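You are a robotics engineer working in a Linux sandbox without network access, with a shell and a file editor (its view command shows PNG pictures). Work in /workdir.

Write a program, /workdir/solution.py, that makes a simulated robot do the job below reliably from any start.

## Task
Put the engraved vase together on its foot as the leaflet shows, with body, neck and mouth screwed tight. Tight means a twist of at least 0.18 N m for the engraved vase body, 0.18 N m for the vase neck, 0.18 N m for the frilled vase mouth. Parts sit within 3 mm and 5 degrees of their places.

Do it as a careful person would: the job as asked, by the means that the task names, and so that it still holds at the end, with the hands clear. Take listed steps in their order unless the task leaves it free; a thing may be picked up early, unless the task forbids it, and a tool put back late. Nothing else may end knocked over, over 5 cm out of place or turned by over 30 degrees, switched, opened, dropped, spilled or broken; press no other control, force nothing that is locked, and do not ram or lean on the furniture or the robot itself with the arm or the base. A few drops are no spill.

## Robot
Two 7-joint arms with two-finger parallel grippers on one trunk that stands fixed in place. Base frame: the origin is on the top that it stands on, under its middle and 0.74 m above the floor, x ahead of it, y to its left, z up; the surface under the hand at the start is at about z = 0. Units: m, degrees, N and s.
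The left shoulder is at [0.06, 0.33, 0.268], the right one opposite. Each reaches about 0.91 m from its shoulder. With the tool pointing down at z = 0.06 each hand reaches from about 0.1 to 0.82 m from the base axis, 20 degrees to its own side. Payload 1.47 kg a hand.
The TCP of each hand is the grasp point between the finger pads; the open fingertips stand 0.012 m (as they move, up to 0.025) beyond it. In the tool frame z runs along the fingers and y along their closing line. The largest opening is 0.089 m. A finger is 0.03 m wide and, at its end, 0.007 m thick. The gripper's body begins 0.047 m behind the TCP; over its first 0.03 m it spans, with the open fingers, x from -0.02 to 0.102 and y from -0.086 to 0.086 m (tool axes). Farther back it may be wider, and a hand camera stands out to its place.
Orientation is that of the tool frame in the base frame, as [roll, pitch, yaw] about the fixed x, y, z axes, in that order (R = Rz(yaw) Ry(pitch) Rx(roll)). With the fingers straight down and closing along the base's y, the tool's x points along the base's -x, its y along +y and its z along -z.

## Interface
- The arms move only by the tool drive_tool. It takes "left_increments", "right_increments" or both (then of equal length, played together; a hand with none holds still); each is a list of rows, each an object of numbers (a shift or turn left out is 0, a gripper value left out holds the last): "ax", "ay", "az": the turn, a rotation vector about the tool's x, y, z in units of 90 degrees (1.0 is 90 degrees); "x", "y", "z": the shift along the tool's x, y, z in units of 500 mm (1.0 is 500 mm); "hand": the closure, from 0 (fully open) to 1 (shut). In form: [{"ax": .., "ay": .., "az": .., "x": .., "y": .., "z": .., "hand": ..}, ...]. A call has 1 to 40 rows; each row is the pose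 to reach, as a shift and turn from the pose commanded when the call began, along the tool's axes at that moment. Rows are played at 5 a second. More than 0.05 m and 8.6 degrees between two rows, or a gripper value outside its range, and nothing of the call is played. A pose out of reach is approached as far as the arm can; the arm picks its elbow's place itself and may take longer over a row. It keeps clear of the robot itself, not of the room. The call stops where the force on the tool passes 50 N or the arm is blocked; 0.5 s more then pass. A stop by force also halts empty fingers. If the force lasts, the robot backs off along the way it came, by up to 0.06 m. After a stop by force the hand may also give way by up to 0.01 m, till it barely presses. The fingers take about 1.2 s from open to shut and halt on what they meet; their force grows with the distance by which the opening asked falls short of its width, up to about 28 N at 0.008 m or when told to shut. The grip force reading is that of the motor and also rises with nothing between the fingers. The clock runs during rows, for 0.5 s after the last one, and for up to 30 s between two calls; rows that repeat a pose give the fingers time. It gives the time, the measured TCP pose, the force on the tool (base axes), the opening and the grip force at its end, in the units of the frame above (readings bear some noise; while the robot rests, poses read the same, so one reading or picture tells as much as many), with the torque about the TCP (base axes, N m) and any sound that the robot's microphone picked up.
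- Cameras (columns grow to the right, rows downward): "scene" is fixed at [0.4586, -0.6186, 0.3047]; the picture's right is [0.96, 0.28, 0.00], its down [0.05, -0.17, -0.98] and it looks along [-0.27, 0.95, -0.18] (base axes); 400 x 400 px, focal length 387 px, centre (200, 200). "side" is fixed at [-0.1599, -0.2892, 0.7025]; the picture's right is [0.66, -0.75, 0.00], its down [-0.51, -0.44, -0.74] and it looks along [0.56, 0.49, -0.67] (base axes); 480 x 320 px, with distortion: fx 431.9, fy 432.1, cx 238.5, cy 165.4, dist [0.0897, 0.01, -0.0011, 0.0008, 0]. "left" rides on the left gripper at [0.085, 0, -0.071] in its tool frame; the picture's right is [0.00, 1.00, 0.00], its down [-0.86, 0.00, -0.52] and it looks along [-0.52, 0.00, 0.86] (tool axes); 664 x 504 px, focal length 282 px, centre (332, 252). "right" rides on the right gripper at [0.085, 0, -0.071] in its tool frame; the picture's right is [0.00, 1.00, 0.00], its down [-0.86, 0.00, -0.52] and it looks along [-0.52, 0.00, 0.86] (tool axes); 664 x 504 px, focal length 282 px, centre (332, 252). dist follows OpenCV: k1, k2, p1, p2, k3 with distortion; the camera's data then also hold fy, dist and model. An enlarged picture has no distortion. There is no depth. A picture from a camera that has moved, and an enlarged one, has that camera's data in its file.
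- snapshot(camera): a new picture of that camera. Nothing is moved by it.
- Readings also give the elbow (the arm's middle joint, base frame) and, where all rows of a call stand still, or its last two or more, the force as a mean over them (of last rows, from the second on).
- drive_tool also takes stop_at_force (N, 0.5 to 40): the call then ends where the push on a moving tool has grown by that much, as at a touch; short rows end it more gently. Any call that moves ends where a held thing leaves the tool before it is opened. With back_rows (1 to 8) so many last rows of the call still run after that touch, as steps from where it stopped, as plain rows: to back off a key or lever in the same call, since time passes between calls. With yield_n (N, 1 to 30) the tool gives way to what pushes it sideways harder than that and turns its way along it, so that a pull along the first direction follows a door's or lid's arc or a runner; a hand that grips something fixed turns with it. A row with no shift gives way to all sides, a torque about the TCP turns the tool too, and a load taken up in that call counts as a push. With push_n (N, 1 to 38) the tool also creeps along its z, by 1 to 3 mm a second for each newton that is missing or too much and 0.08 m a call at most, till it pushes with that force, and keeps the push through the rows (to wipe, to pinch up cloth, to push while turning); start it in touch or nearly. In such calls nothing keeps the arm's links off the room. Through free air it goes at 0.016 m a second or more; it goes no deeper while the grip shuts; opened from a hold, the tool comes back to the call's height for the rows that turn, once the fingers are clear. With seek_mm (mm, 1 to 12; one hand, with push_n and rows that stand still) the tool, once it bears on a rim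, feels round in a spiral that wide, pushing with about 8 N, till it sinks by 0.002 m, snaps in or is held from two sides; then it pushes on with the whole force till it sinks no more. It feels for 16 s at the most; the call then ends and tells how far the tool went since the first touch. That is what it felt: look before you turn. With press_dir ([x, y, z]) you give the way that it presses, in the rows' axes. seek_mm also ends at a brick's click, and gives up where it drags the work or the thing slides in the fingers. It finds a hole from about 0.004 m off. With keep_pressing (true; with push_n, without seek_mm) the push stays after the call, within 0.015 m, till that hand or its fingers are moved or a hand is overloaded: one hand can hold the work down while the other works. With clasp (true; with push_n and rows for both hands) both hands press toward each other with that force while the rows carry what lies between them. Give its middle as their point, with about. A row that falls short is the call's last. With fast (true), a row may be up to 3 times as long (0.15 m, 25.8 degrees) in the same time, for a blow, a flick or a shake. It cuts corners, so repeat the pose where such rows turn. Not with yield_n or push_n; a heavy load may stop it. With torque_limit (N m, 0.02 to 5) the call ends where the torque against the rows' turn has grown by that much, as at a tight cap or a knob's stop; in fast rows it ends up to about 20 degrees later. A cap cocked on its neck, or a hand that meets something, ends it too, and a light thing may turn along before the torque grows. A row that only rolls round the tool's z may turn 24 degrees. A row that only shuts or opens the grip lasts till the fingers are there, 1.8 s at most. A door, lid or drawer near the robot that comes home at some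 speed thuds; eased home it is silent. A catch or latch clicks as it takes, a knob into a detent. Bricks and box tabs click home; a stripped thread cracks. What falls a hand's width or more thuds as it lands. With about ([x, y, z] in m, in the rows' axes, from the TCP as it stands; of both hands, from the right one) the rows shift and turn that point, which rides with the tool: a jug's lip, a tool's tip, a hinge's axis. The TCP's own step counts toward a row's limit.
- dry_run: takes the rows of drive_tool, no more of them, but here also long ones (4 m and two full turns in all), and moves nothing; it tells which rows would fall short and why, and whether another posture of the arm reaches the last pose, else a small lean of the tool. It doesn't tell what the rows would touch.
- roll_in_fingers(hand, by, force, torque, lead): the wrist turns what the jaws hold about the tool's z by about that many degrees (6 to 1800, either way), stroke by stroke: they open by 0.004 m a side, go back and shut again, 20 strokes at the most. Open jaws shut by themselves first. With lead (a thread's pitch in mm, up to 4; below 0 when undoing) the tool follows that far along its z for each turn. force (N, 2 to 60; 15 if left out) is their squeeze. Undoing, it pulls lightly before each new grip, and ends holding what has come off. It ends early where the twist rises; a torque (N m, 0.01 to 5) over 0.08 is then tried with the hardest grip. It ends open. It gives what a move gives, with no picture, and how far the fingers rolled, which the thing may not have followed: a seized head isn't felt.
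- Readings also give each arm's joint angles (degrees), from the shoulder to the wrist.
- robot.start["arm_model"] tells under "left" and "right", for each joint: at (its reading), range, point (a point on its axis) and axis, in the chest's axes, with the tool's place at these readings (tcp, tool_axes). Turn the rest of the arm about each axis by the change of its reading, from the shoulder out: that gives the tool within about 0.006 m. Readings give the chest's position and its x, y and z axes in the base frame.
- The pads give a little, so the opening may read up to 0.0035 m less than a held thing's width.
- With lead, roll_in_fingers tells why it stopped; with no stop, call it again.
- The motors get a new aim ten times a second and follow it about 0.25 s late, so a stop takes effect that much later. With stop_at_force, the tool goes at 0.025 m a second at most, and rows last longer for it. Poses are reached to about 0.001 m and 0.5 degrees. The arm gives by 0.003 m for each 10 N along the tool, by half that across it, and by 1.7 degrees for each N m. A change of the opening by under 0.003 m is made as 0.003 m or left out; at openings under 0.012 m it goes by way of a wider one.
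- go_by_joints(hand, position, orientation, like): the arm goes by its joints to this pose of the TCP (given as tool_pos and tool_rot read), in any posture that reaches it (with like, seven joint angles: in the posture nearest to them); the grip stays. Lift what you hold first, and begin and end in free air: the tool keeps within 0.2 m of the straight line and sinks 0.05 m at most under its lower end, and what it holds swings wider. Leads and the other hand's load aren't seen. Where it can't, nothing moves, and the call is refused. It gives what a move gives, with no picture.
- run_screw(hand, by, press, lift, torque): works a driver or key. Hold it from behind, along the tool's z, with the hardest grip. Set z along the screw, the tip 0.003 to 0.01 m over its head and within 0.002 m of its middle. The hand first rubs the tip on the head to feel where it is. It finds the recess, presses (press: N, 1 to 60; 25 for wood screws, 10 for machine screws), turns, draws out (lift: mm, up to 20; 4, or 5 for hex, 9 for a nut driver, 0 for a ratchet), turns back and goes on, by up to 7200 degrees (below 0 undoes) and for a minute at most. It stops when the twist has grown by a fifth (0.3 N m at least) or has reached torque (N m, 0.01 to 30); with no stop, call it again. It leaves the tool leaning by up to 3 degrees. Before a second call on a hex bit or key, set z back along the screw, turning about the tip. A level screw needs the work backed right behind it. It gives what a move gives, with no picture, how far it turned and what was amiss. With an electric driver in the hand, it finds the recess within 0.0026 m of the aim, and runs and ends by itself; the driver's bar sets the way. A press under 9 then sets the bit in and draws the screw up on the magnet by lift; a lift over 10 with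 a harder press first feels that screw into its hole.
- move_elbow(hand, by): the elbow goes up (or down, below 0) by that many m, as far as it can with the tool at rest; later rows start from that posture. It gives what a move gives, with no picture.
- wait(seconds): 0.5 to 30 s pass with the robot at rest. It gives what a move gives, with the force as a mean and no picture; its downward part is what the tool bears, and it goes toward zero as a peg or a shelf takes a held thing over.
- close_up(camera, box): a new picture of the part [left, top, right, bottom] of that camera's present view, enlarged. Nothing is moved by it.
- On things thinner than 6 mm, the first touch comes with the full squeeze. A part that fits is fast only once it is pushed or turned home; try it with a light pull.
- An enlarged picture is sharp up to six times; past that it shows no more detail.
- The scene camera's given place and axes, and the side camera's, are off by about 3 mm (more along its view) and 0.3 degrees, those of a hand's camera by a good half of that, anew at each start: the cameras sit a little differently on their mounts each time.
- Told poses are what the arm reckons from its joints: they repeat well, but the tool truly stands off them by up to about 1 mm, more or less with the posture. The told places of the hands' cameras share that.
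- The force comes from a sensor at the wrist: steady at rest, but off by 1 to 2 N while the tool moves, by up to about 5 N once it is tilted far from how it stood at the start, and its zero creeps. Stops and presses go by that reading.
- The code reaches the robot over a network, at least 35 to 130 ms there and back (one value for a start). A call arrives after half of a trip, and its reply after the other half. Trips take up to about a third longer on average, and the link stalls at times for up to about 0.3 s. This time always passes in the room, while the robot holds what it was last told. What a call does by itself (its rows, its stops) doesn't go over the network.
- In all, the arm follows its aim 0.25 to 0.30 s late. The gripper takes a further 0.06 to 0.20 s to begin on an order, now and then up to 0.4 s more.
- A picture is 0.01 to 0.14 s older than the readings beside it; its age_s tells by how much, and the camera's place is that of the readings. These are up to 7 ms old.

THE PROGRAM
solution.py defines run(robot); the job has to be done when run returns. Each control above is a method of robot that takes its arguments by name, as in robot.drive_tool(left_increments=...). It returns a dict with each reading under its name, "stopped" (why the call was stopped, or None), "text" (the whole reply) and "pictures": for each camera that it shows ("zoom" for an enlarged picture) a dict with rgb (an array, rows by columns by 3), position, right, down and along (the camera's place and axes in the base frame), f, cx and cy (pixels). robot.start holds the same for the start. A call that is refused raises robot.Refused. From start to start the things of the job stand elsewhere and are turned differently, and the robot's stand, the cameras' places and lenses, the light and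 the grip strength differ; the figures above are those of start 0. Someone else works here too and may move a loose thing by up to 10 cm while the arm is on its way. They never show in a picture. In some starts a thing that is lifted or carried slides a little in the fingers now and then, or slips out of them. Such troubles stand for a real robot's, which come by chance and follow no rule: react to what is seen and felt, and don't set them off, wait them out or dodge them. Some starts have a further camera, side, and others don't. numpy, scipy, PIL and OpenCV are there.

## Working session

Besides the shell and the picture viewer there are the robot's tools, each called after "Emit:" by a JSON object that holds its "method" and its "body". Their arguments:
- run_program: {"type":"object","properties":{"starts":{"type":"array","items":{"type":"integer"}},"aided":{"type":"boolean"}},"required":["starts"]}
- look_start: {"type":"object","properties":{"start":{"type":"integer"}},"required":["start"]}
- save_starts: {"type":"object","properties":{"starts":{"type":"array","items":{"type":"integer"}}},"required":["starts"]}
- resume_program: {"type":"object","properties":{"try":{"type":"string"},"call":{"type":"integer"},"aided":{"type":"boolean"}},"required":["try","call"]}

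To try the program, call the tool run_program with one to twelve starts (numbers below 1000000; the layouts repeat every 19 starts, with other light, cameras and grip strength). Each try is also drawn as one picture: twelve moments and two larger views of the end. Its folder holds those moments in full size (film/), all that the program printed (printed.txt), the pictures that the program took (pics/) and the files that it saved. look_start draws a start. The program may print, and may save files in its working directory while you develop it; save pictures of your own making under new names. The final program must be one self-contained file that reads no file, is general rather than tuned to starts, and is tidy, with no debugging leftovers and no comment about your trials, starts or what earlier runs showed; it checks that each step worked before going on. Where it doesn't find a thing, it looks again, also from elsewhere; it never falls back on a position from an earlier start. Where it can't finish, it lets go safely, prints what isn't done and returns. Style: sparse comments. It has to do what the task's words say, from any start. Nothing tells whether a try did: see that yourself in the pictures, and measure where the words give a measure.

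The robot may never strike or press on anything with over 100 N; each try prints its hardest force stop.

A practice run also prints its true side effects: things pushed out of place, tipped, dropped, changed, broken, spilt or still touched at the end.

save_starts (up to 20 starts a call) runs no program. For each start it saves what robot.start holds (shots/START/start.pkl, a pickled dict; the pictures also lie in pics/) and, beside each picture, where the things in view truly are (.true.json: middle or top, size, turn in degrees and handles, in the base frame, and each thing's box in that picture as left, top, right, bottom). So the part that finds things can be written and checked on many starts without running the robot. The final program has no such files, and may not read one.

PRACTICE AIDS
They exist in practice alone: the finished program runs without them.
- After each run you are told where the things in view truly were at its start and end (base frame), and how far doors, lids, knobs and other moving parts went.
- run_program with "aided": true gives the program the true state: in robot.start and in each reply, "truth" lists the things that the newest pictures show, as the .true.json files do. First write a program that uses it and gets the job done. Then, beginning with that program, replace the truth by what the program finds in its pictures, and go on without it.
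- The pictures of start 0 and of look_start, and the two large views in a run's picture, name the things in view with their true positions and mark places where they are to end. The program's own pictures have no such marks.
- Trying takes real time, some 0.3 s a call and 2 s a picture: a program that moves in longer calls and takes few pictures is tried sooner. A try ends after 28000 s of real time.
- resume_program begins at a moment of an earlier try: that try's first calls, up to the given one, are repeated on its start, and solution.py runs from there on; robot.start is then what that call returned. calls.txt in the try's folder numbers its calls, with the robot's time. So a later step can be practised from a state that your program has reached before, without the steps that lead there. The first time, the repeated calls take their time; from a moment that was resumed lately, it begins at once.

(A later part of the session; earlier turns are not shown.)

```bash
cd /workdir && cat src/d_arm.py
```

```text
# ---------------------------------------------------------------- room and arms

class Trouble(Exception):
    """A step that did not work out."""


class NoWay(Trouble):
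    """A move that was not begun."""


class VaseGone(Trouble):
    """The vase is not where it was last seen."""


class Room:
    """What the arms have to keep clear of."""

    STAND = [((0, 0, 0), (0, 0, 0.05), 0.058), ((0.05, 0, 0.098), (-0.11, 0, 0.098), 0.032),
             ((-0.01, 0, 0.1), (-0.17, 0, 0.75), 0.028)]

    def __init__(self):
        self.poses = {}
        self.vase = FOOT
        self.leaflet = (np.array([0.48, 0.1, 0.0]), heading(0), 0.5)

    def built_up_to(self, part):
        self.poses[BUILT[part]] = self.poses.pop(self.vase)
        self.vase = BUILT[part]

    def leaflet_distance(self, points):
        edge, back, half = self.leaflet
        d = points - edge
        slope = 0.85 * (d @ back) - 0.52 * d[..., 2]
        out = np.stack([-slope, np.abs(d @ np.cross(UP, back)) - half, d[..., 2] - 0.27, -(d @ back)], -1)
        return np.maximum(out.max(-1), np.linalg.norm(np.maximum(out[..., :3], 0), axis=-1) * 0.8 + np.minimum(out.max(-1), 0))

    def distance(self, points, skip=()):
        """Distance to everything but the table and the arms."""
        edge, back, half = self.leaflet
        beside_leaflet = np.maximum(np.maximum(0.59 - points[..., 0], points[..., 2] - 0.45),
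                                    half + 0.05 - np.abs((points - edge) @ np.cross(UP, back)))
        d = np.minimum(np.minimum(self.leaflet_distance(points), beside_leaflet), 0.76 - points[..., 0])
        for a, b, r in self.STAND:
            d = np.minimum(d, segment_distance(points, np.array(a, float), np.array(b, float)) - r)
        for part, pose in self.poses.items():
            if part not in skip:
                d = np.minimum(d, part.distance(points, pose))
        return d


class Arm:
    def __init__(self, cell, name):
        self.cell, self.name = cell, name
        start = cell.robot.start
        self.chain = Chain(start["arm_model"][name], np.array(start["chest position"]))
        self.base = self.chain.shoulder * [1, 1, 0]
        self.park = np.radians([55 * np.sign(self.base[1]) * self.chain.sense, -20, 0, 135, 0, 50, 0])
        self.held = self.in_hand = self.held_width = None
        self.way_out = None
        self.eye = Eye(self)

    def read(self, key):
        return self.cell.state[f"{self.name}_{key}"]

    @property
    def other(self):
        return self.cell.arms[OTHER[self.name]]

    @property
    def q(self):
        return np.radians(self.read("joint angles"))

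    @property
    def p(self):
        return np.array(self.read("tool_pos"))

    @property
    def R(self):
        return Rotation.from_euler("xyz", self.read("tool_rot"), degrees=True).as_matrix()

    @property
    def width(self):
        return self.read("grip_width")

    def tool_balls(self, width=None):
        balls = hand_balls(self.width if width is None else width)
        return np.vstack([balls, self.held.balls(self.in_hand)]) if self.held else balls

    def clearance(self, q, tool=None, skip=(), table=True, beside=None):
        """The least gap, for each posture, to the room, the other arm and the arm itself."""
        centres, radii = self.chain.balls(q, self.tool_balls() if tool is None else tool)
        gap = self.cell.room.distance(centres, skip) - radii
        gap = np.minimum(gap, centres[..., 2] - radii + (0 if table else 0.03) * (radii < 0.01))
        for arm, first, radius in ((self, 7, 0.046), (self.other, 0, 0.048)):
            part = centres[:, first:]
            column = np.minimum(segment_distance(part, arm.base, arm.base + 0.25 * UP) - radius,
                                np.hypot(np.maximum(np.linalg.norm(part[..., :2] - arm.base[:2], axis=-1) - 0.064, 0),
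                                         np.maximum(part[..., 2] - 0.012, 0)))
            gap[:, first:] = np.minimum(gap[:, first:], column - radii[first:])
        gap = gap.min(1)
        for near, far, slack in ((slice(0, 3), slice(9, None), 0.03), (slice(4, 8), slice(12, None), 0.025)):
            apart = np.linalg.norm(centres[:, near, None] - centres[:, None, far], axis=-1)
            gap = np.minimum(gap, (apart - radii[near, None] - radii[far]).min((1, 2)) + slack)
        theirs, their_radii = self.other.chain.balls(self.other.q if beside is None else beside, HAND_HULL)
        apart = np.linalg.norm(centres[:, :, None] - theirs[0], axis=-1)
        return np.minimum(gap, (apart - radii[:, None] - their_radii - 0.025 * (their_radii > 0.05)).min((1, 2)))

    def plan(self, targets, back=0.0, tool=None, skip=(), least=0.003, beside=None):
        """Ways to reach targets (p, R, cost) from back (m) along the tool: (cost, index, posture there), best first."""
        tool = self.tool_balls() if tool is None else tool
        beside = self.other.park if beside is None else beside
        index = [i for i, (p, R, _) in enumerate(targets) if length(p - self.chain.shoulder) < 0.95
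                 and (self.cell.room.distance(p + tool[:, :3] @ R.T, skip) - tool[:, 3]).min() > least]
        if not index:
            return []
        seeds = [self.chain.seeds(*targets[i][:2]) for i in index]
        index = np.repeat(index, len(seeds[0]))
        p, R, cost = (np.array([targets[i][k] for i in index], float) for k in range(3))
        q, ok = self.chain.solve(p, R, np.concatenate(seeds))
        if not ok.any():
            return []
        index, p, R, cost, q = (v[ok] for v in (index, p, R, cost, q))
        trail, ok = self.track(q, [(p - d * R[:, :, 2], R) for d in np.linspace(0, back, 1 + int(np.ceil(back / 0.035)))])
        gap = np.min([self.clearance(q, tool, skip, False, beside) for q in trail.transpose(1, 0, 2)], 0)
        cost += np.maximum(self.chain.strain(trail[:, 0]), self.chain.strain(trail[:, -1]))
        cost += 150 * np.maximum(0, 0.015 - gap)
        return [(cost[k], index[k], trail[k, -1]) for k in np.argsort(cost) if ok[k] and gap[k] > least]

    def take_up(self, ways, alone=True):
        """Travels to the first of the planned ways that it can get to, and gives its index."""
        if ways and alone:
            self.other.retire()
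        ways = sorted(ways, key=lambda way: way[0] + 0.05 * length(way[2] - self.q))
        trouble = NoWay(f"out of the {self.name} arm's reach")
        tried = []
        for _, index, q in ways:
            if len(tried) < 6 and all(np.abs(q - other).max() > 0.3 for other in tried):
                tried.append(q)
                try:
                    self.travel(q)
                    return index
                except NoWay as error:
                    trouble = error
        raise trouble

    def retire(self):
        if np.abs(self.q - self.park).max() > 0.2:
            self.travel(self.park)

    def track(self, q, poses):
        """Follows poses from the postures q, as drive_tool would. Gives all postures met and who got through."""
        trail, alive = [], np.ones(len(q), bool)
        for p, R in poses:
            moved, ok = self.chain.solve(p, R, q, 10)
            alive &= ok & (np.abs(moved - q).max(1) < 0.6) & (self.chain.room(moved) > 0.04)
            q = moved
            trail.append(q)
        return np.stack(trail, 1), alive

    def route(self, goal):
        """Joint-space corners of a clear way to the goal."""
        start = self.q
        ends = self.clearance(np.array([start, goal]))

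        def clear(a, b):
            qs = np.linspace(a, b, 2 + int(np.abs(b - a).max() / 0.04))
            need = np.minimum(0.03, np.minimum(ends[0] - 0.002 + 0.04 * np.abs(qs - start).max(1),
                                               ends[1] - 0.002 + 0.04 * np.abs(qs - goal).max(1)))
            return bool((self.clearance(qs) >= need).all())

        if clear(start, goal):
            return [goal]
        random = np.random.default_rng(int(1000 * self.cell.state["time"]))
        trees = [[[start]], [[goal]]]
        for i in range(600):
            mine, theirs = trees[i % 2], trees[1 - i % 2]
            aim = start + random.random() * (goal - start) + random.normal(0, 0.2 + i / 600, 7)
            aim = np.clip(aim, self.chain.limits[:, 0] + 0.06, self.chain.limits[:, 1] - 0.06)
            branch = min(mine, key=lambda b: length(b[-1] - aim))
            aim = branch[-1] + (aim - branch[-1]) * min(1, 0.9 / length(aim - branch[-1]))
            if not clear(branch[-1], aim):
                continue
            mine.append(branch + [aim])
            facing = min(theirs, key=lambda b: length(b[-1] - aim))
            if clear(aim, facing[-1]):
                way = (mine[-1] + facing[::-1])[::1 if i % 2 == 0 else -1]
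                corners, k = [], 0
                while k < len(way) - 1:
                    k = next(j for j in range(len(way) - 1, k, -1) if j == k + 1 or clear(way[k], way[j]))
                    corners.append(way[k])
                return corners
        raise NoWay(f"no clear way for the {self.name} arm")

    def travel(self, goal):
        """Goes by the joints to a posture, in legs short enough to be run as planned."""
        for corner in self.route(goal):
            start = self.q
            for legs in range(1, 9):
                p = self.chain.forward(np.linspace(start, corner, 6 * legs + 1))[0]
                runs = [p[6 * i:6 * i + 7] for i in range(legs)]
                if all(segment_distance(run, run[0], run[-1]).max() < 0.07
                       and run[:, 2].min() > min(run[0, 2], run[-1, 2]) - 0.02 for run in runs):
                    break
            for q in np.linspace(start, corner, legs + 1)[1:]:
                if np.abs(q - self.q).max() < 0.002:
                    continue
                p, R = (v[0] for v in self.chain.forward(q)[:2])
                self.cell.call("go_by_joints", hand=self.name, position=p.tolist(), like=np.degrees(q).tolist(),
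                               orientation=Rotation.from_matrix(R).as_euler("xyz", degrees=True).tolist())
                if length(self.p - p) > 0.01:
                    raise Trouble(f"the {self.name} arm stopped on its way: {self.cell.state['stopped']}")

    def rows(self, shift, spin=(0, 0, 0), step=0.03, swing=7.0, width=None):
        """Rows for a straight shift (m) and turn (degrees) in the tool's axes."""
        n = int(np.clip(np.ceil(max(length(shift) / step, length(spin) / swing)), 1, 40))
        move = np.r_[np.asarray(shift) / 0.5, np.asarray(spin) / 90]
        rows = [dict(zip(("x", "y", "z", "ax", "ay", "az"), (move * (i + 1) / n).tolist())) for i in range(n)]
        if width is not None:
            for row in rows:
                row["hand"] = float(np.clip(1 - width / FULL, 0, 1))
        return rows

    def drive(self, rows, **options):
        return self.cell.call("drive_tool", **{f"{self.name}_increments": rows}, **options)

    def line(self, p, R=None, step=0.03, width=None, **options):
        spin = np.zeros(3) if R is None else Rotation.from_matrix(self.R.T @ R).as_rotvec(degrees=True)
        return self.drive(self.rows(self.R.T @ (p - self.p), spin, step, width=width), **options)

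    @property
    def wound(self):
        """The wrist's roll about the tool's z, in degrees from the middle of its range."""
        return self.chain.roll_sense * np.degrees(self.q[6])

    def roll(self, degrees, swing=20.0, advance=0.0, **options):
        return self.drive(self.rows((0, 0, advance), (0, 0, degrees), swing=swing), **options)

    def wind(self, degrees, **options):
        if abs(degrees - self.wound) > 3:
            self.roll(degrees - self.wound, **options)

    def jaws(self, width):
        self.drive(self.rows((0, 0, 0), width=width))
        return self.width

    def back_out(self):
        """Opens, unless it carries a part, and draws back from among the things."""
        if self.way_out:
            (opening, distance), self.way_out = self.way_out, None
            if not self.held:
                self.jaws(opening)
            self.line(self.p - distance * self.R[:, 2])


class Cell:
    """The robot, its latest readings and what is known of the room."""

    def __init__(self, robot):
        self.robot, self.state = robot, dict(robot.start)
        self.room = Room()
        self.arms = {name: Arm(self, name) for name in HANDS}
        self.overviews = []
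        self.turn_left = 0

    def call(self, control, **arguments):
        try:
            reply = getattr(self.robot, control)(**arguments)
        except self.robot.Refused as refusal:
            raise NoWay(f"{control} was refused: {refusal}") from None
        self.state.update(reply)
        for arm in self.arms.values():
            if arm.held and (arm.width < arm.held_width - 0.005 or "left the tool" in (reply["stopped"] or "")):
                part, arm.held = arm.held, None
                self.room.poses[part] = part.at_rest(arm.in_hand.out_of(arm.p, arm.R).p)
                raise Trouble(f"the {part.name} slipped out of the fingers")
        return reply
```

```bash
cd /workdir && cat src/e_view.py src/f_eye.py src/g_find.py
```

```text
# ---------------------------------------------------------------- pictures

class View:
    """A picture with its camera; for a hand's camera also the tool's pose and opening."""

    def __init__(self, picture, tool=None, width=FULL, mount=np.zeros(6)):
        self.rgb = picture["rgb"]
        self.image = 255 * (self.rgb.astype(np.float32) / 255) ** 0.75
        self.size = np.array(self.rgb.shape[1::-1])
        self.f, self.centre = picture["f"], np.array([picture["cx"], picture["cy"]]) - 0.5
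        axes = np.array([picture["right"], picture["down"], picture["along"]]).T
        self.told = np.array(picture["position"]), Rotation.from_matrix(axes).as_matrix()
        self.tool, self.width, self.own = tool, width, None
        self.remount(mount)

    def remount(self, mount):
        """Applies the measured shift and turn of the camera on its mount."""
        self.eye = self.told[0] + self.told[1] @ mount[:3]
        self.R = self.told[1] @ Rotation.from_rotvec(mount[3:]).as_matrix()

    def project(self, points):
        d = (points - self.eye) @ self.R
        return self.centre + self.f * d[..., :2] / np.maximum(d[..., 2:], 1e-3)

    def rays(self, pixels):
        d = (np.asarray(pixels, float) - self.centre) / self.f
        return unit(np.concatenate([d, np.ones_like(d[..., :1])], -1) @ self.R.T)

    def on_level(self, pixels, height):
        rays = self.rays(pixels)
        return self.eye + rays * (height - self.eye[2]) / np.minimum(rays[..., 2:], -1e-3)

    def scale(self, point):
        """Pixels a metre at a point."""
        return self.f / max((point - self.eye) @ self.R[:, 2], 1e-3)

    def inside(self, pixels, border=2):
        return ((pixels >= border) & (pixels <= self.size - 1 - border)).all(-1)

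    def sample(self, pixels):
        pixels = pixels.astype(np.float32)
        return cv2.remap(self.image, pixels[..., 0], pixels[..., 1], cv2.INTER_LINEAR, borderMode=cv2.BORDER_REPLICATE)

    def behind_hand(self, points, margin=0.0015):
        """Which points the camera's own gripper hides."""
        hidden = np.zeros(points.shape[:-1], bool)
        if self.tool is None:
            return hidden
        p, R = self.tool
        eye, ray = (self.eye - p) @ R, (points - self.eye) @ R + 1e-12
        half, tip = self.width / 2, fingertip(self.width)
        boxes = [((-0.03, -0.055, -0.2), (0.022, 0.055, -0.047))]
        for s in (-1, 1):
            boxes += [((-0.016, s * (half + 0.001), tip - 0.04), (0.016, s * (half + 0.008), tip)),
                      ((-0.009, s * (half + 0.001), tip - 0.055), (0.009, s * (half + 0.019), tip - 0.008)),
                      ((-0.010, s * min(half, 0.008), -0.06), (0.010, s * (half + 0.045), tip - 0.052))]
        for a, b in boxes:
            near, far = (np.minimum(a, b) - margin - eye) / ray, (np.maximum(a, b) + margin - eye) / ray
            enter, leave = np.minimum(near, far).max(-1), np.maximum(near, far).min(-1)
            hidden |= (enter < leave) & (enter < 1) & (leave > 0)
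        return hidden

    def gripper_mask(self, pixels):
        """Which pixels show the camera's own gripper."""
        grid = np.stack(np.meshgrid(*(np.arange(0, n + 4, 4) for n in self.size)), -1)
        if self.own is None:
            self.own = self.behind_hand(self.eye + self.rays(grid), 0.004)
        u, v = np.moveaxis(np.round(np.clip(pixels, 0, self.size - 1) / 4).astype(int), -1, 0)
        return self.own[v, u]


class Trace:
    """A part's edges as a view should show them at a pose, and where the picture has them."""

    def __init__(self, view, part, pose, screens=(), spacing=2.5):
        self.view, self.scale = view, view.scale(pose.at(part.height / 2))
        points, tangents, outline = part.edges(pose, view.eye, max(0.0008, spacing / self.scale))
        pixels = view.project(points)
        keep = view.inside(pixels, 4) & ~view.behind_hand(points) & (points[:, 2] > -0.003)
        open_to_eye = ~part.hides(pose, points, view.eye)
        keep &= open_to_eye
        for other, its_pose in screens:
            keep[keep] = ~other.hides(its_pose, points[keep], view.eye)
        self.share = keep.sum() / max(open_to_eye.sum(), 1)
        if keep.any():
            self.scale = view.scale(points[keep].mean(0))
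        self.points, self.pixels, self.outline = points[keep], pixels[keep], outline[keep]
        self.along = unit(view.project(self.points + 1e-4 * tangents[keep]) - self.pixels)
        self.normals = self.along[:, ::-1] * [1, -1]
        self.pose = pose

    def strengths(self, reach):
        """Sharp contrast across each edge point, for offsets of -reach to reach pixels."""
        offsets = np.arange(-reach - 4, reach + 4.5, 0.5)
        across = self.pixels[:, None] + offsets[:, None] * self.normals[:, None]
        spread = (-2, -1, 0, 1, 2) if self.scale > 2500 else (-1, 0, 1)
        colours = np.mean([self.view.sample(across + k * self.along[:, None]) for k in spread], 0)
        slope = np.linalg.norm(ndimage.gaussian_filter1d(colours, 1.6, axis=1, order=1), axis=-1) * 2
        flank = np.minimum(slope[:, :-16], slope[:, 16:])
        return offsets[8:-8], np.maximum(slope[:, 8:-8] - 0.7 * flank, 0), slope[:, 8:-8]

    def snap(self, reach):
        """Finds the picture's edge next to each point, within reach (m)."""
        reach = int(np.clip(np.ceil(reach * self.scale), 2, 60))
        offsets, sharp, slope = self.strengths(reach)
        peak = np.zeros_like(sharp, bool)
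        peak[:, 1:-1] = (slope[:, 1:-1] >= slope[:, :-2]) & (slope[:, 1:-1] > slope[:, 2:])
        merit = peak * sharp / (sharp + 8) * np.exp(-(offsets / reach) ** 2)
        rows, best = np.arange(len(merit)), np.clip(merit.argmax(1), 1, len(offsets) - 2)
        a, b, c = (slope[rows, best + k] for k in (-1, 0, 1))
        self.offsets = offsets[best] + 0.25 * np.clip((a - c) / np.minimum(a - 2 * b + c, -1e-6), -1, 1)
        contrast = sharp[rows, best] * peak[rows, best]
        self.weights = contrast ** 2 / (contrast ** 2 + 16)
        self.noise = np.hypot(0.35, 0.00008 * self.scale)
        return self

    def misses(self, pose):
        """How far the edges would lie from the picture's at another pose, in units of their noise."""
        points = pose.p + (self.points - self.pose.p) @ align(self.pose.axis, pose.axis).T
        return (((self.view.project(points) - self.pixels) * self.normals).sum(1) - self.offsets) / self.noise

    def support(self):
        """The share of the edges that the picture bears out."""
        if len(self.points) < 8:
            return 0.0
        self.snap(0.001)
        agree = self.weights * np.exp(-(self.offsets / (2.5 * self.noise)) ** 2)
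        return float(np.average(agree, weights=np.where(self.outline, 1.0, 0.4)))


def nudged(pose, change):
    return Pose(pose.p + change[:3], pose.axis + frame(pose.axis)[:, :2] @ change[3:5])


def descend(residuals, steps, rounds=3):
    """Gauss-Newton from zero. residuals(x) gives edge misses, their weights and prior terms."""
    x = np.zeros(len(steps))
    for _ in range(rounds):
        misses, weights, prior = residuals(x)
        spread = max(1.5, 2 * np.median(np.abs(misses[weights > 0.3]))) if (weights > 0.3).any() else 1.5
        w = np.r_[np.sqrt(weights / (1 + (misses / spread) ** 2) ** 2 / 8), np.ones(len(prior))]
        now = np.r_[misses, prior]
        J = np.column_stack([np.concatenate(residuals(x + d)[::2]) - now for d in np.diag(steps)]) * w[:, None]
        x -= steps * np.linalg.solve(J.T @ J + 1e-6 * np.eye(len(x)), J.T @ (w * now))
    return x


class Sweep:
    """A view's edges by direction, at a scale (pixels a metre at a point), for sliding parts over."""

    def __init__(self, view, point, scale, reach):
        self.view, self.shrink = view, min(1.0, scale / view.scale(point))
        self.n = n = int(np.ceil(reach * view.scale(point) * self.shrink))
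        small = cv2.resize(view.image, None, fx=self.shrink, fy=self.shrink, interpolation=cv2.INTER_AREA)
        small = cv2.GaussianBlur(small, (0, 0), 0.7)
        gx, gy = (cv2.Sobel(small, cv2.CV_32F, *d) / 8 for d in ((1, 0), (0, 1)))
        whole = (gx * gx + gy * gy).sum(2)
        maps = []
        for a, b, _ in map(heading, np.arange(16) * 11.25):
            across = ((a * gx + b * gy) ** 2).sum(2)
            edge = (np.maximum(5 * across - 4 * whole, 0) / (whole + 30)).astype(np.float32)
            maps.append(np.pad(edge - 0.6 * cv2.GaussianBlur(edge, (0, 0), 3), n + 1))
        self.windows = np.lib.stride_tricks.sliding_window_view(np.array(maps), (2 * n + 1,) * 2, (1, 2))

    def slide(self, part, pose, screens=()):
        """The pose, shifted across the line of sight or along the table, whose edges lie best on the picture's."""
        trace = Trace(self.view, part, pose, screens, 2.0 / self.shrink)
        if len(trace.points) < 8:
            return pose, 0.0
        view, centre = self.view, trace.points.mean(0)
        u, v = (np.round((trace.pixels + 0.5) * self.shrink - 0.5).astype(int) + 1).T
        way = np.round(np.degrees(np.arctan2(*trace.normals.T[::-1])) / 11.25).astype(int) % 16
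        weights = np.where(trace.outline, 1.0, 0.5)
        total = np.tensordot(weights / weights.sum(), self.windows[way, v, u], 1)
        shift = (np.array(np.unravel_index(total.argmax(), total.shape)[::-1]) - self.n) / self.shrink
        ray = view.rays(view.project(centre) + shift)
        normal = UP if ray[2] < -0.5 else ray
        moved = view.eye + ray * ((centre - view.eye) @ normal) / (ray @ normal)
        return Pose(pose.p + moved - centre, pose.axis), float(total.max())


def fit(views, part, pose, prior, reach=0.002, screens=()):
    """Lays a part's edges on the pictures. Gives its pose and the share of edges borne out."""
    screens = {view: screens.get(view, ()) if isinstance(screens, dict) else screens for view in views}
    for share in (1.0, 0.7, 0.5, 0.3, 0.2, 0.2):
        traces = [t for t in (Trace(v, part, pose, screens[v]) for v in views) if len(t.points) >= 8]
        if not traces:
            return pose, 0.0
        weights = np.concatenate([t.snap(max(0.0005, reach * share)).weights for t in traces])

        def residuals(x):
            moved = nudged(pose, x)
            return np.concatenate([t.misses(moved) for t in traces]), weights, prior(moved)

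        pose = nudged(pose, descend(residuals, np.array([1e-4] * 3 + [2e-3] * 2)))
    return pose, float(np.mean([Trace(v, part, pose, screens[v]).support() for v in views]))


def near(pose, shift, tilt):
    """A prior that keeps a fit near a pose: shift in m for each axis, tilt in degrees."""
    return lambda new: np.r_[(new.p - pose.p) / shift, (new.axis - pose.axis) / np.radians(tilt)]


def resting(part, tilt, pose):
    """A prior that keeps a part on the table at its tilt of rest."""
    def prior(new):
        lean = angle(new.axis, UP) - tilt
        return np.r_[(new.p - pose.p)[:2] / 0.006, (new.p[2] - part.rest_height(tilt)) / 0.0007, lean / 0.3,
                     (new.axis - pose.axis) / (0.1 if 10 < tilt < 170 else 0.004)]
    return prior


class Eye:
    """A hand's camera."""

    def __init__(self, arm):
        self.arm = arm
        view = View(arm.cell.robot.start["pictures"][arm.name])
        self.f, self.centre, self.size = view.f, view.centre, view.size
        self.offset, self.axes = arm.R.T @ (view.eye - arm.p), arm.R.T @ view.R
        self.mount = np.zeros(6)
        self.calibrated = False

    def view(self, picture):
        view = View(picture, None, self.arm.width, self.mount)
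        R = view.told[1] @ self.axes.T
        view.tool = view.told[0] - R @ self.offset, R
        return view

    def whole(self):
        return self.view(self.arm.cell.call("snapshot", camera=self.arm.name)["pictures"][self.arm.name])

    def close(self, points, margin):
        """An enlarged picture of the points and of margin (m) around them."""
        d = ((np.atleast_2d(points) - self.arm.p) @ self.arm.R - self.offset) @ self.axes - self.mount[:3]
        depth = np.maximum(d[:, 2:], 0.03)
        pixels, extra = self.centre + self.f * d[:, :2] / depth, self.f * margin / depth
        low, high = (pixels - extra).min(0), (pixels + extra).max(0)
        half = self.size / 2 * np.clip(((high - low) / self.size).max(), 1 / 6, 0.98)
        middle = np.clip((low + high) / 2, half, self.size - half)
        box = [int(round(v)) for v in (*(middle - half), *(middle + half))]
        return self.view(self.arm.cell.call("close_up", camera=self.arm.name, box=box)["pictures"]["zoom"])

    def at(self, part, pose, margin=0.008):
        return self.close(part.rims(pose), margin)

    def calibrate(self, rounds, part, pose):
        """Finds the camera's true seat from rounds of pictures of a standing part; within a round only the wrist turned."""
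        views = [view for group in rounds for view in group]
        owner = [i for i, group in enumerate(rounds) for _ in group]
        rough = [Sweep(view, pose.p, 1800, 0.008).slide(part, pose)[0] for view in views]
        seen = [fit([view], part, guess, near(guess, 0.003, 0.2)) for view, guess in zip(views, rough)]
        if min(score for _, score in seen) < 0.35:
            return False
        traces = [Trace(view, part, found).snap(0.0005) for view, (found, _) in zip(views, seen)]
        weights = np.concatenate([trace.weights for trace in traces])

        def residuals(x):
            places = pose.p * [1, 1, 0] + x[6:].reshape(-1, 3)
            for view in views:
                view.remount(x[:6])
            misses = [trace.misses(Pose(places[i])) for trace, i in zip(traces, owner)]
            prior = np.r_[x[:3] / 0.002, x[3:6] / 0.003, places[:, 2] / 0.0005, np.diff(places, axis=0).ravel() / 0.0003]
            return np.concatenate(misses), weights, prior

        x = descend(residuals, np.r_[[1e-4] * 3, [5e-4] * 3, [1e-4] * 3 * len(rounds)], 8)
        misses = residuals(x)[0]
        self.calibrated = bool(np.median(np.abs(misses[weights > 0.5])) < 2 and length(x[:3]) < 0.008)
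        if self.calibrated:
            self.mount = x[:6]
        return self.calibrated


# ---------------------------------------------------------------- finding things

def find_leaflet(views):
    """The leaflet's front edge, where the table turns bright along a line of the leaflet's width."""
    best = 0.0, None
    xs, ys = np.arange(0.38, 0.68, 0.002), np.arange(-0.6, 0.9, 0.005)
    span = int(2 * LEAFLET_HALF / 0.005)
    for yaw in np.arange(-20, 20.1, 1.0):
        back, across = heading(yaw), heading(yaw + 90)
        points = xs[:, None, None] * back + ys[:, None] * across
        total, count = np.zeros((2, len(xs), len(ys)))
        for view in views:
            pixels = [view.project(points + d * back) for d in (-0.012, -0.003, 0.003)]
            far, table, paper = (view.sample(p).mean(-1) + 5 for p in pixels)
            seen = view.inside(pixels[0]) & view.inside(pixels[2]) & ~view.gripper_mask(pixels[2])
            total += seen * (np.clip((paper - np.maximum(table, far)) / table, 0, 0.12) - 0.05)
            count += seen
        score = ndimage.uniform_filter1d(total / np.maximum(count, 1), span, axis=1, mode="constant") / 0.07
        i, j = np.unravel_index(score.argmax(), score.shape)
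        if score[i, j] > best[0]:
            best = score[i, j], (points[i, j] - 0.003 * back, back, LEAFLET_HALF + 0.012)
    return best


def free_table(view, cell):
    """Mask of the pixels that show the table's working area."""
    pixels = np.stack(np.meshgrid(*(np.arange(1.5, n, 4) for n in view.size)), -1)
    rays, spots = view.rays(pixels), view.on_level(pixels, 0)
    free = ((spots[..., :2] > AREA[0]) & (spots[..., :2] < AREA[1])).all(-1) & ~view.gripper_mask(pixels)
    for height in np.arange(0, 0.28, 0.02):
        free &= cell.room.leaflet_distance(view.on_level(pixels, height)) > 0.01
    balls = [(np.array(a) + t * (np.array(b) - a), r) for a, b, r in Room.STAND for t in np.linspace(0, 1, 12)]
    for arm in cell.arms.values():
        centres, radii = arm.chain.balls(arm.q, arm.tool_balls())
        balls += [ball for ball in zip(centres[0], radii) if length(ball[0] - view.eye) > 0.25]
        balls += [(arm.base + z * UP, 0.056) for z in np.arange(0.02, 0.26, 0.02)]
        free &= np.linalg.norm(spots - arm.base, axis=-1) > 0.07
    for centre, radius in balls:
        free &= rays @ unit(centre - view.eye) < np.sqrt(max(0, 1 - (radius / length(centre - view.eye)) ** 2))
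    return cv2.resize(free.astype(np.uint8), tuple(view.size), interpolation=cv2.INTER_NEAREST) > 0


def blobs(view, free):
    """The outlines, as pixels, of the patches of sharp edges on the free table."""
    smooth = cv2.GaussianBlur(view.image, (0, 0), 0.8)
    slope = np.sqrt(sum((cv2.Sobel(smooth, cv2.CV_32F, *d) ** 2).sum(2) for d in ((1, 0), (0, 1)))) / 8
    edges = (slope > max(6.0, 4 * np.median(slope[free]))) & free
    patches = cv2.morphologyEx(edges.astype(np.uint8), cv2.MORPH_CLOSE, np.ones((5, 5), np.uint8))
    found = []
    for contour in cv2.findContours(patches, cv2.RETR_EXTERNAL, cv2.CHAIN_APPROX_SIMPLE)[0]:
        hull = cv2.convexHull(contour)[:, 0]
        sides = cv2.minAreaRect(view.on_level(hull, 0.01)[:, :2].astype(np.float32))[1]
        if min(sides) > 0.022 and max(sides) < 0.3:
            found.append(hull.astype(float))
    return found


def brassy(view, part, pose):
    """The share of a part's picture that is of a warmer colour than its surroundings."""
    hull = silhouette(view, part, pose).astype(np.int32)
    inside = cv2.fillConvexPoly(np.zeros(view.rgb.shape[:2], np.uint8), hull, 1) > 0
    smooth = cv2.blur(view.image, (5, 5))
    warmth = (smooth[..., 0] - smooth[..., 2]) / (smooth[..., 0] + smooth[..., 2] + 60)
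    return float(np.mean(warmth[inside] > np.median(warmth[~inside]) + 0.12)) if inside.any() and not inside.all() else 0.0


def settle(view, part, tilt, pose, reach, screens=()):
    """Fits a resting part to a close picture, from a pose that is within reach (m) of the true one."""
    centre, yaw = pose.at(part.height / 2), bearing(pose.axis)
    sweep = Sweep(view, centre, 1800, reach)
    swings = np.linspace(-1, 1, 9) * np.degrees(0.012 / part.height) if 10 < tilt < 170 else [0]
    pose = max((sweep.slide(part, part.at_rest(centre, tilt, yaw + swing), screens) for swing in swings),
               key=lambda found: found[1])[0]
    return fit([view], part, pose, resting(part, tilt, pose), 0.0015, screens)


def recognise(view, outline, parts):
    """How each of the parts would lie within an outline on the table: (score, part, pose)."""
    (x, y), size, _ = cv2.minAreaRect(outline[:, :2].astype(np.float32))
    spot = np.array([x, y, 0.01])
    sweep = Sweep(view, spot, 1000, max(0.012, max(size) / 2 - 0.008))
    found = []
    for part in parts:
        for tilt in RESTS[part]:
            lying = 10 < tilt < 170
            if max(size) < 0.75 * max(2 * part.radius, lying * part.height):
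                continue
            yaws = range(0, 360, 3 if part is BODY else 10) if lying else [0]
            tries = sorted((sweep.slide(part, part.at_rest(spot, tilt, yaw)) for yaw in yaws), key=lambda t: -t[1])
            for pose in [tries[0][0]] + [pose for pose, _ in tries if pose.axis @ tries[0][0].axis < 0.7][:1]:
                pose, score = settle(view, part, tilt, sweep.slide(part, pose)[0], 0.005)
                score *= min(1, Trace(view, part, pose).share / 0.7) * (0.75 if tilt > 170 else 1)
                if BRASS.get(part) == (brassy(view, part, pose) < 0.06):
                    score *= 0.5
                found.append((score, part, pose))
    return found


def silhouette(view, part, pose):
    return cv2.convexHull(view.project(part.rims(pose)).astype(np.float32))


def share_within(inner, outer):
    return cv2.intersectConvexConvex(inner, outer)[0] / max(cv2.contourArea(inner), 1.0)


def scan(arm, view, wanted):
    """The poses of those wanted parts that are seen in a view of the table."""
    room = arm.cell.room
    found, guesses = {}, []
    for outline in blobs(view, free_table(view, arm.cell)):
        hull = outline.astype(np.float32)
        there = [(part, silhouette(view, part, pose)) for part, pose in room.poses.items()]
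        there = [(part, shape) for part, shape in there if share_within(shape, hull) > 0.3]
        fixed = [part for part, _ in there if part not in wanted]
        if fixed and sum(share_within(hull, shape) for part, shape in there if part in fixed) > 0.45:
            continue
        if len(there) == 1 and share_within(there[0][1], hull) > 0.85 and share_within(hull, there[0][1]) > 0.5:
            found[there[0][0]] = room.poses[there[0][0]]
            continue
        guesses.append(view.on_level(outline, 0.01))
    missing = [part for part in wanted if part not in found]
    guesses = [guess for outline in guesses if missing
               for guess in recognise(arm.eye.close(outline, 0.012), outline, missing)]
    for score, part, pose in sorted(guesses, key=lambda guess: -guess[0]):
        taken = [*found.items(), *((other, at) for other, at in room.poses.items() if other not in wanted)]
        core = part.balls(pose)[:, :3]
        if score > 0.36 and part not in found and all(other.distance(core, at).min() > 0.0 for other, at in taken):
            found[part] = part.at_rest(pose.at(part.height / 2), part.rest_tilt(pose), bearing(pose.axis))
    return {part: pose for part, pose in found.items() if part in wanted}


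VIEWPOINTS = [("left", (0.34, 0.10, 0.44), 180, -8), ("left", (0.34, 0.38, 0.44), 180, -8),
              ("right", (0.34, -0.15, 0.44), 180, -8), ("left", (0.36, 0.16, 0.36), 180, 12),
              ("left", (0.30, 0.52, 0.36), -120, 10), ("left", (0.36, 0.25, 0.40), -90, -10),
              ("right", (0.36, -0.10, 0.40), 90, -10), ("right", (0.36, -0.10, 0.36), 150, 12)]


def survey(cell, wanted, needed):
    """Finds the wanted parts anew, from one viewpoint after another until the needed ones are seen."""
    found = {}
    for name, p, yaw, tilt in VIEWPOINTS:
        arm = cell.arms[name]
        try:
            arm.take_up(arm.plan([(np.array(p), downward(yaw, tilt), 0)]))
        except Trouble:
            continue
        view = arm.eye.whole()
        if len(cell.overviews) < 3:
            cell.overviews.append(view)
            score, leaflet = find_leaflet(cell.overviews)
            if score > 0.25:
                cell.room.leaflet = leaflet
        found.update(scan(arm, view, [part for part in wanted if part not in found]))
        cell.room.poses.update(found)
        if all(part in found for part in needed):
            break
    return found
```

```bash
cd /workdir && cat src/h_hand.py
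```

```text
# ---------------------------------------------------------------- taking and putting down

HOVER = 0.07
# The leans to a part's axis at which it is taken, by its tilt of rest.
LEANS = {**{(part, 0): (15, 30) for part in PARTS}, (BODY, 0): (45, 65), (BODY, 84.7): (45, 51, 64, 72),
         (NECK, 99.9): (45, 50, 55, 60), (MOUTH, 66.9): (25, 40, 55)}


class Grip:
    """A way to hold a part: its pose in the tool frame, and its width between the pads."""

    def __init__(self, part, pose, width, cost=0.0):
        self.part, self.pose, self.width, self.cost = part, pose, width, cost
        self.opening = min(FULL, max(width + 0.022, 2 * part.radius + 0.012))

    @classmethod
    def from_above(cls, part):
        height, width = TOP_GRIP[part]
        return cls(part, Pose((0, 0, height + fingertip(width)), -UP), width)

    @classmethod
    def slanted(cls, part, pose, lean, side, to_stand=True):
        """The surest hold, at a lean to the part's axis, that keeps the fingers off the table."""
        axis = np.array([side * np.sin(np.radians(lean)), 0, -np.cos(np.radians(lean))])
        heights, deepest = HOLDS[part]
        best = None
        for height in heights:
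            width = 2 * part.radius_at(height)
            stands = [(height, np.radians(-lean))] * to_stand
            if pose.axis[2] < 0.9:
                stands.append((pose.at(height)[2], np.radians(angle(pose.axis, UP) - lean)))
            for aside in np.linspace(-0.01, 0.01, 11):
                depth = min(deepest, *((z - 0.002 - 0.015 * abs(np.sin(t)) + aside * np.sin(t)) / np.cos(t) for z, t in stands))
                merit = min(depth, 0.015 - abs(aside)) - 0.01 * abs(aside)
                grip = cls(part, Pose((side * aside, 0, fingertip(width) - depth) - height * axis, axis), width)
                palm = np.array([ball for ball in hand_balls(width) if ball[2] < -0.035])
                if (best is None or merit > best[0]) and (part.distance(palm[:, :3], grip.pose) - palm[:, 3]).min() > 0.005:
                    best = merit, grip
        if best is None or best[0] < 0.001:
            return None
        blocks_view = part is BODY and side > 0
        best[1].cost = 0.01 * lean + 150 * max(0, min(deepest, 0.006) - best[0]) + 0.4 * blocks_view
        return best[1]

    def tool(self, pose, roll):
        """The tool's pose for the part's, rolled about the part's axis."""
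        R = frame(pose.axis, UP if pose.axis[2] < 0.9 else heading(0)) @ turn(UP, roll)
        R = R @ frame(self.pose.axis, -UP if self.pose.axis[2] > -0.999 else heading(0)).T
        return pose.p - R @ self.pose.p, R


def takes(arm, pose, grips):
    """The ways to take a resting part with the grips: (cost, (grip, roll), posture), best first."""
    ways = []
    for grip in grips:
        rolls = range(-180, 180, 20) if pose.axis[2] > 0.9 else range(-30, 31, 15) if grip.part is BODY else [0]
        targets = [(*grip.tool(pose, roll), grip.cost + (pose.axis[2] < 0.9) * abs(roll) / 40) for roll in rolls]
        ways += [(cost, (grip, rolls[i]), q)
                 for cost, i, q in arm.plan(targets, HOVER, hand_balls(grip.opening), [grip.part])]
    return sorted(ways, key=lambda way: way[0])


def by_cost(ways_of):
    """The arms with their ways, the one with the cheapest way first."""
    return sorted(ways_of.items(), key=lambda item: item[1][0][0] if item[1] else np.inf)


def overhead(arm, spot, low, high, width=FULL, skip=(), least=0.003):
    """The ways to point down over a spot, free to roll and to sink from high to low."""
    out = bearing(spot - arm.base)
    targets = [(spot * [1, 1, 0] + low * UP, downward(out + aside), 0) for aside in (0, -60, 60)]
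    return arm.plan(targets, high - low, rolled_balls(width), skip, least)


def calibrate(arm):
    """Measures how the hand's camera sits, by rolling the wrist over a standing part."""
    room = arm.cell.room
    for part in (REEDED, WIDE, SMALL, room.vase, SHOULDER):
        if arm.eye.calibrated:
            return
        pose = room.poses.get(part)
        ways = pose and overhead(arm, pose.p, part.height + 0.05, part.height + 0.15)
        if not ways:
            continue
        arm.jaws(FULL)
        arm.take_up(ways)
        pose = look_at(arm, part)
        rounds = []
        for height, rolls in ((0.15, (-110, 0, 110)), (0.05, (110, 0, -110))):
            arm.line(pose.at(part.height + height))
            rounds.append([])
            for roll in rolls:
                arm.wind(roll)
                rounds[-1].append(arm.eye.at(part, pose, 0.012))
        arm.line(pose.at(part.height + 0.12))
        arm.eye.calibrate(rounds, part, pose)
    if not arm.eye.calibrated:
        raise Trouble(f"the {arm.name} camera's seat could not be measured")


def look_at(arm, part):
    """The pose of a part on the table, from a close picture."""
    room = arm.cell.room
    pose = room.poses[part]
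    tilt = part.rest_tilt(pose)
    screens = [(other, at) for other, at in room.poses.items() if other is not part and length(at.p - pose.p) < 0.2]
    pose, score = settle(arm.eye.at(part, pose, 0.012), part, tilt, pose, 0.012, screens)
    if score < 0.3:
        raise (VaseGone if part is room.vase else Trouble)(f"the {part.name} is not where it was")
    return part.at_rest(pose.at(part.height / 2), tilt, bearing(pose.axis))


def look_in_hand(arm):
    """Measures how the held part sits in the fingers: about as it did, or slid and swung."""
    part = arm.held
    view = arm.eye.at(part, arm.in_hand.out_of(arm.p, arm.R), 0.012)
    guess = arm.in_hand.out_of(*view.tool)
    z = view.tool[1][:, 2]
    steady = near(guess, 0.003, 0.3)
    pose, score = fit([view], part, guess, lambda new: np.r_[steady(new), (new.p - guess.p) @ z / 0.0002], 0.003)
    starts = [guess, Sweep(view, guess.p, 1800, 0.01).slide(part, guess)[0]]
    if score < 0.8:
        starts += [Pose(guess.p - drop * UP, guess.axis) for drop in np.arange(-0.002, 0.0121, 0.002)]
    if score < 0.4:
        pads = view.tool[0] + 0.01 * z
        swings = [turn(view.tool[1][:, 1], degrees) for degrees in (-6, 6, -12, 12, -20, 20)]
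        starts += [Pose(pads + swing @ (guess.p - pads), swing @ guess.axis) for swing in swings]
    slid = max((fit([view], part, start, near(start, 0.004, 5), 0.003) for start in starts), key=lambda result: result[1])
    if slid[1] > 1.1 * score:
        pose, score = fit([view], part, slid[0], near(slid[0], 0.004, 5), 0.0015)
    if score < 0.25:
        raise Trouble(f"the {part.name} does not sit in the fingers as it should")
    arm.in_hand = pose.into(*view.tool)


def push(arm, goal, force, step=0.001):
    """Goes straight to goal, unless something holds against that with about this force. Tells whether it did."""
    for _ in range(6):
        before = arm.p
        if not arm.line(goal, step=step, stop_at_force=force)["stopped"]:
            return False
        if length(arm.p - before) < 0.0015:
            break
    return True


def pick(arm, part, ways):
    """Takes a part up by one of the ways. Tells whether the arm could get there."""
    room = arm.cell.room
    arm.jaws(ways[0][1][0].opening)
    try:
        grip, roll = arm.take_up(ways)
    except NoWay:
        return False
    for _ in range(3):
        before, room.poses[part] = room.poses[part], look_at(arm, part)
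        p, R = grip.tool(room.poses[part], roll)
        if length(room.poses[part].p - before.p) < 0.002:
            break
        arm.line(p - HOVER * R[:, 2], R)
    arm.way_out = grip.opening, HOVER
    arm.line(p - 0.05 * R[:, 2], R, width=grip.opening)
    push(arm, p, 5, 0.004)
    if length(arm.p - p) > 0.003:
        raise Trouble(f"the fingers met something on their way to the {part.name}")
    if not -0.006 < arm.jaws(grip.width - 0.012) - grip.width < 0.008:
        raise Trouble(f"the fingers missed the {part.name}")
    arm.held, arm.in_hand, arm.held_width = part, room.poses.pop(part).into(arm.p, arm.R), arm.width
    arm.line(arm.p + 0.02 * UP)
    arm.line(arm.p - 0.04 * arm.R[:, 2])
    look_in_hand(arm)
    arm.way_out = None
    return True


def tool_for(arm, pose):
    """The nearest tool pose that brings the held part to a pose."""
    R = align(arm.R @ arm.in_hand.axis, pose.axis) @ arm.R
    return pose.p - R @ arm.in_hand.p, R


def free_spots(cell, part, start, arms):
    """Clear places on the table, handy for the arms and not far from start: (place, cost), best first."""
    room = cell.room
    grid = np.array([(x, y, 0.0) for x in np.arange(0.12, 0.5, 0.015) for y in np.arange(-0.36, 0.58, 0.015)])
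    gap = np.min([room.distance(grid + height * UP, [part]) for height in (0.004, 0.02, 0.1)], 0) - part.radius
    cost = 30 * np.maximum(0, 0.08 - gap) + np.linalg.norm(grid - start * [1, 1, 0], axis=1) + 100 * (gap < 0.02)
    if part is not room.vase and room.vase in room.poses:
        cost += 15 * np.maximum(0, 0.18 - np.linalg.norm(grid - room.poses[room.vase].p, axis=1))
    for arm in cell.arms.values():
        cost += 15 * np.maximum(0, 0.24 - np.linalg.norm(grid - arm.base, axis=1))
    for group in arms:
        cost += 15 * np.min([np.maximum(0, abs(np.linalg.norm(grid - arm.base, axis=1) - 0.44) - 0.1) for arm in group], 0)
    spots = []
    for i in np.argsort(cost):
        if cost[i] < 100 and len(spots) < 8 and all(length(grid[i] - spot) > 0.06 for spot, _ in spots):
            spots.append((grid[i], cost[i]))
    return spots


def landings(arm, grip, rests):
    """The ways to bring a part, held with a grip, to one of the rests (pose, roll, cost)."""
    targets = [(*grip.tool(pose, roll), cost) for pose, roll, cost in rests]
    tool = np.vstack([hand_balls(grip.opening), grip.part.balls(grip.pose)])
    return [(cost, rests[i][0], q) for cost, i, q in arm.plan(targets, HOVER, tool, [grip.part])]


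def standing(spots):
    return [(Pose(spot), roll, cost) for spot, cost in spots for roll in range(0, 360, 30)]


def put_down(arm, rests):
    part = arm.held
    grip = Grip(part, arm.in_hand, arm.held_width)
    pose = arm.take_up(landings(arm, grip, rests))
    look_in_hand(arm)
    p, R = tool_for(arm, pose)
    arm.way_out = grip.opening, HOVER + 0.01
    arm.line(p + 0.03 * UP, R)
    push(arm, p + 0.005 * UP, 4, 0.003)
    push(arm, p - 0.004 * UP, 3, 0.0006)
    if arm.p[2] > p[2] + 0.004:
        raise Trouble(f"something is in the way where the {part.name} is to stand")
    arm.cell.room.poses[part], arm.held = pose, None
    arm.back_out()


def slanted_grips(part, pose):
    leans = LEANS.get((part, part.rest_tilt(pose)), ())
    return [grip for lean in leans for side in (1, -1) if (grip := Grip.slanted(part, pose, lean, side))]


def handy_rests(cell, part, tilt, spots):
    """Poses on the spots from which a lying part is easily stood up: (pose, cost)."""
    rests = [(part.at_rest(spot, tilt, yaw), cost) for spot, cost in spots for yaw in range(0, 360, 30)]
    costs = {}
    for grip in slanted_grips(part, rests[0][0])[:2]:
        targets = [(*grip.tool(pose, 0), cost) for pose, cost in rests]
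        for arm in cell.arms.values():
            for cost, i, _ in arm.plan(targets, HOVER, hand_balls(grip.opening), [part], 0.01):
                costs[i] = min(cost, costs.get(i, cost))
    return [(rests[i][0], costs[i]) for i in sorted(costs, key=costs.get)[:30]]


def carry(cell, part, grips, rests):
    """Moves a part to one of the rests, which depend on the grip's roll. Tells whether a hand could."""
    pose = cell.room.poses[part]
    options = [(ways, arm) for grip in grips for arm in cell.arms.values() if (ways := takes(arm, pose, [grip]))]
    for ways, arm in sorted(options, key=lambda option: option[0][0][0]):
        grip, roll = ways[0][1]
        if landings(arm, grip, rests(roll)) and pick(arm, part, ways):
            put_down(arm, rests(roll))
            return True
    return False


def shift(cell, part, spots):
    """Stands a part upright on one of the spots; a part that lies awkwardly is only laid down better."""
    pose = cell.room.poses[part]
    tilt = part.rest_tilt(pose)
    if carry(cell, part, slanted_grips(part, pose) + [Grip.from_above(part)] * (tilt == 0), lambda _: standing(spots)):
        return
    if 10 < tilt < 170 and spots:
        rests = handy_rests(cell, part, tilt, spots)
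        grips = [Grip.slanted(part, pose, tilt + aslant, side, False) for aslant in (0, -25, 25) for side in (1, -1)]
        if carry(cell, part, [grip for grip in grips if grip], lambda roll: [(at, roll, cost) for at, cost in rests]):
            return
    raise Trouble(f"no hand can take the {part.name} as it lies")


def fetch(cell, part, arms):
    """Has one of the arms take a part from above, and gives that arm."""
    for _ in range(4):
        pose = cell.room.poses[part]
        if part.rest_tilt(pose) == 0:
            for arm, ways in by_cost({arm: takes(arm, pose, [Grip.from_above(part)]) for arm in arms}):
                if ways and pick(arm, part, ways):
                    return arm
        shift(cell, part, free_spots(cell, part, pose.at(part.height / 2), [arms]))
    raise Trouble(f"no place was found to take the {part.name} from")
```

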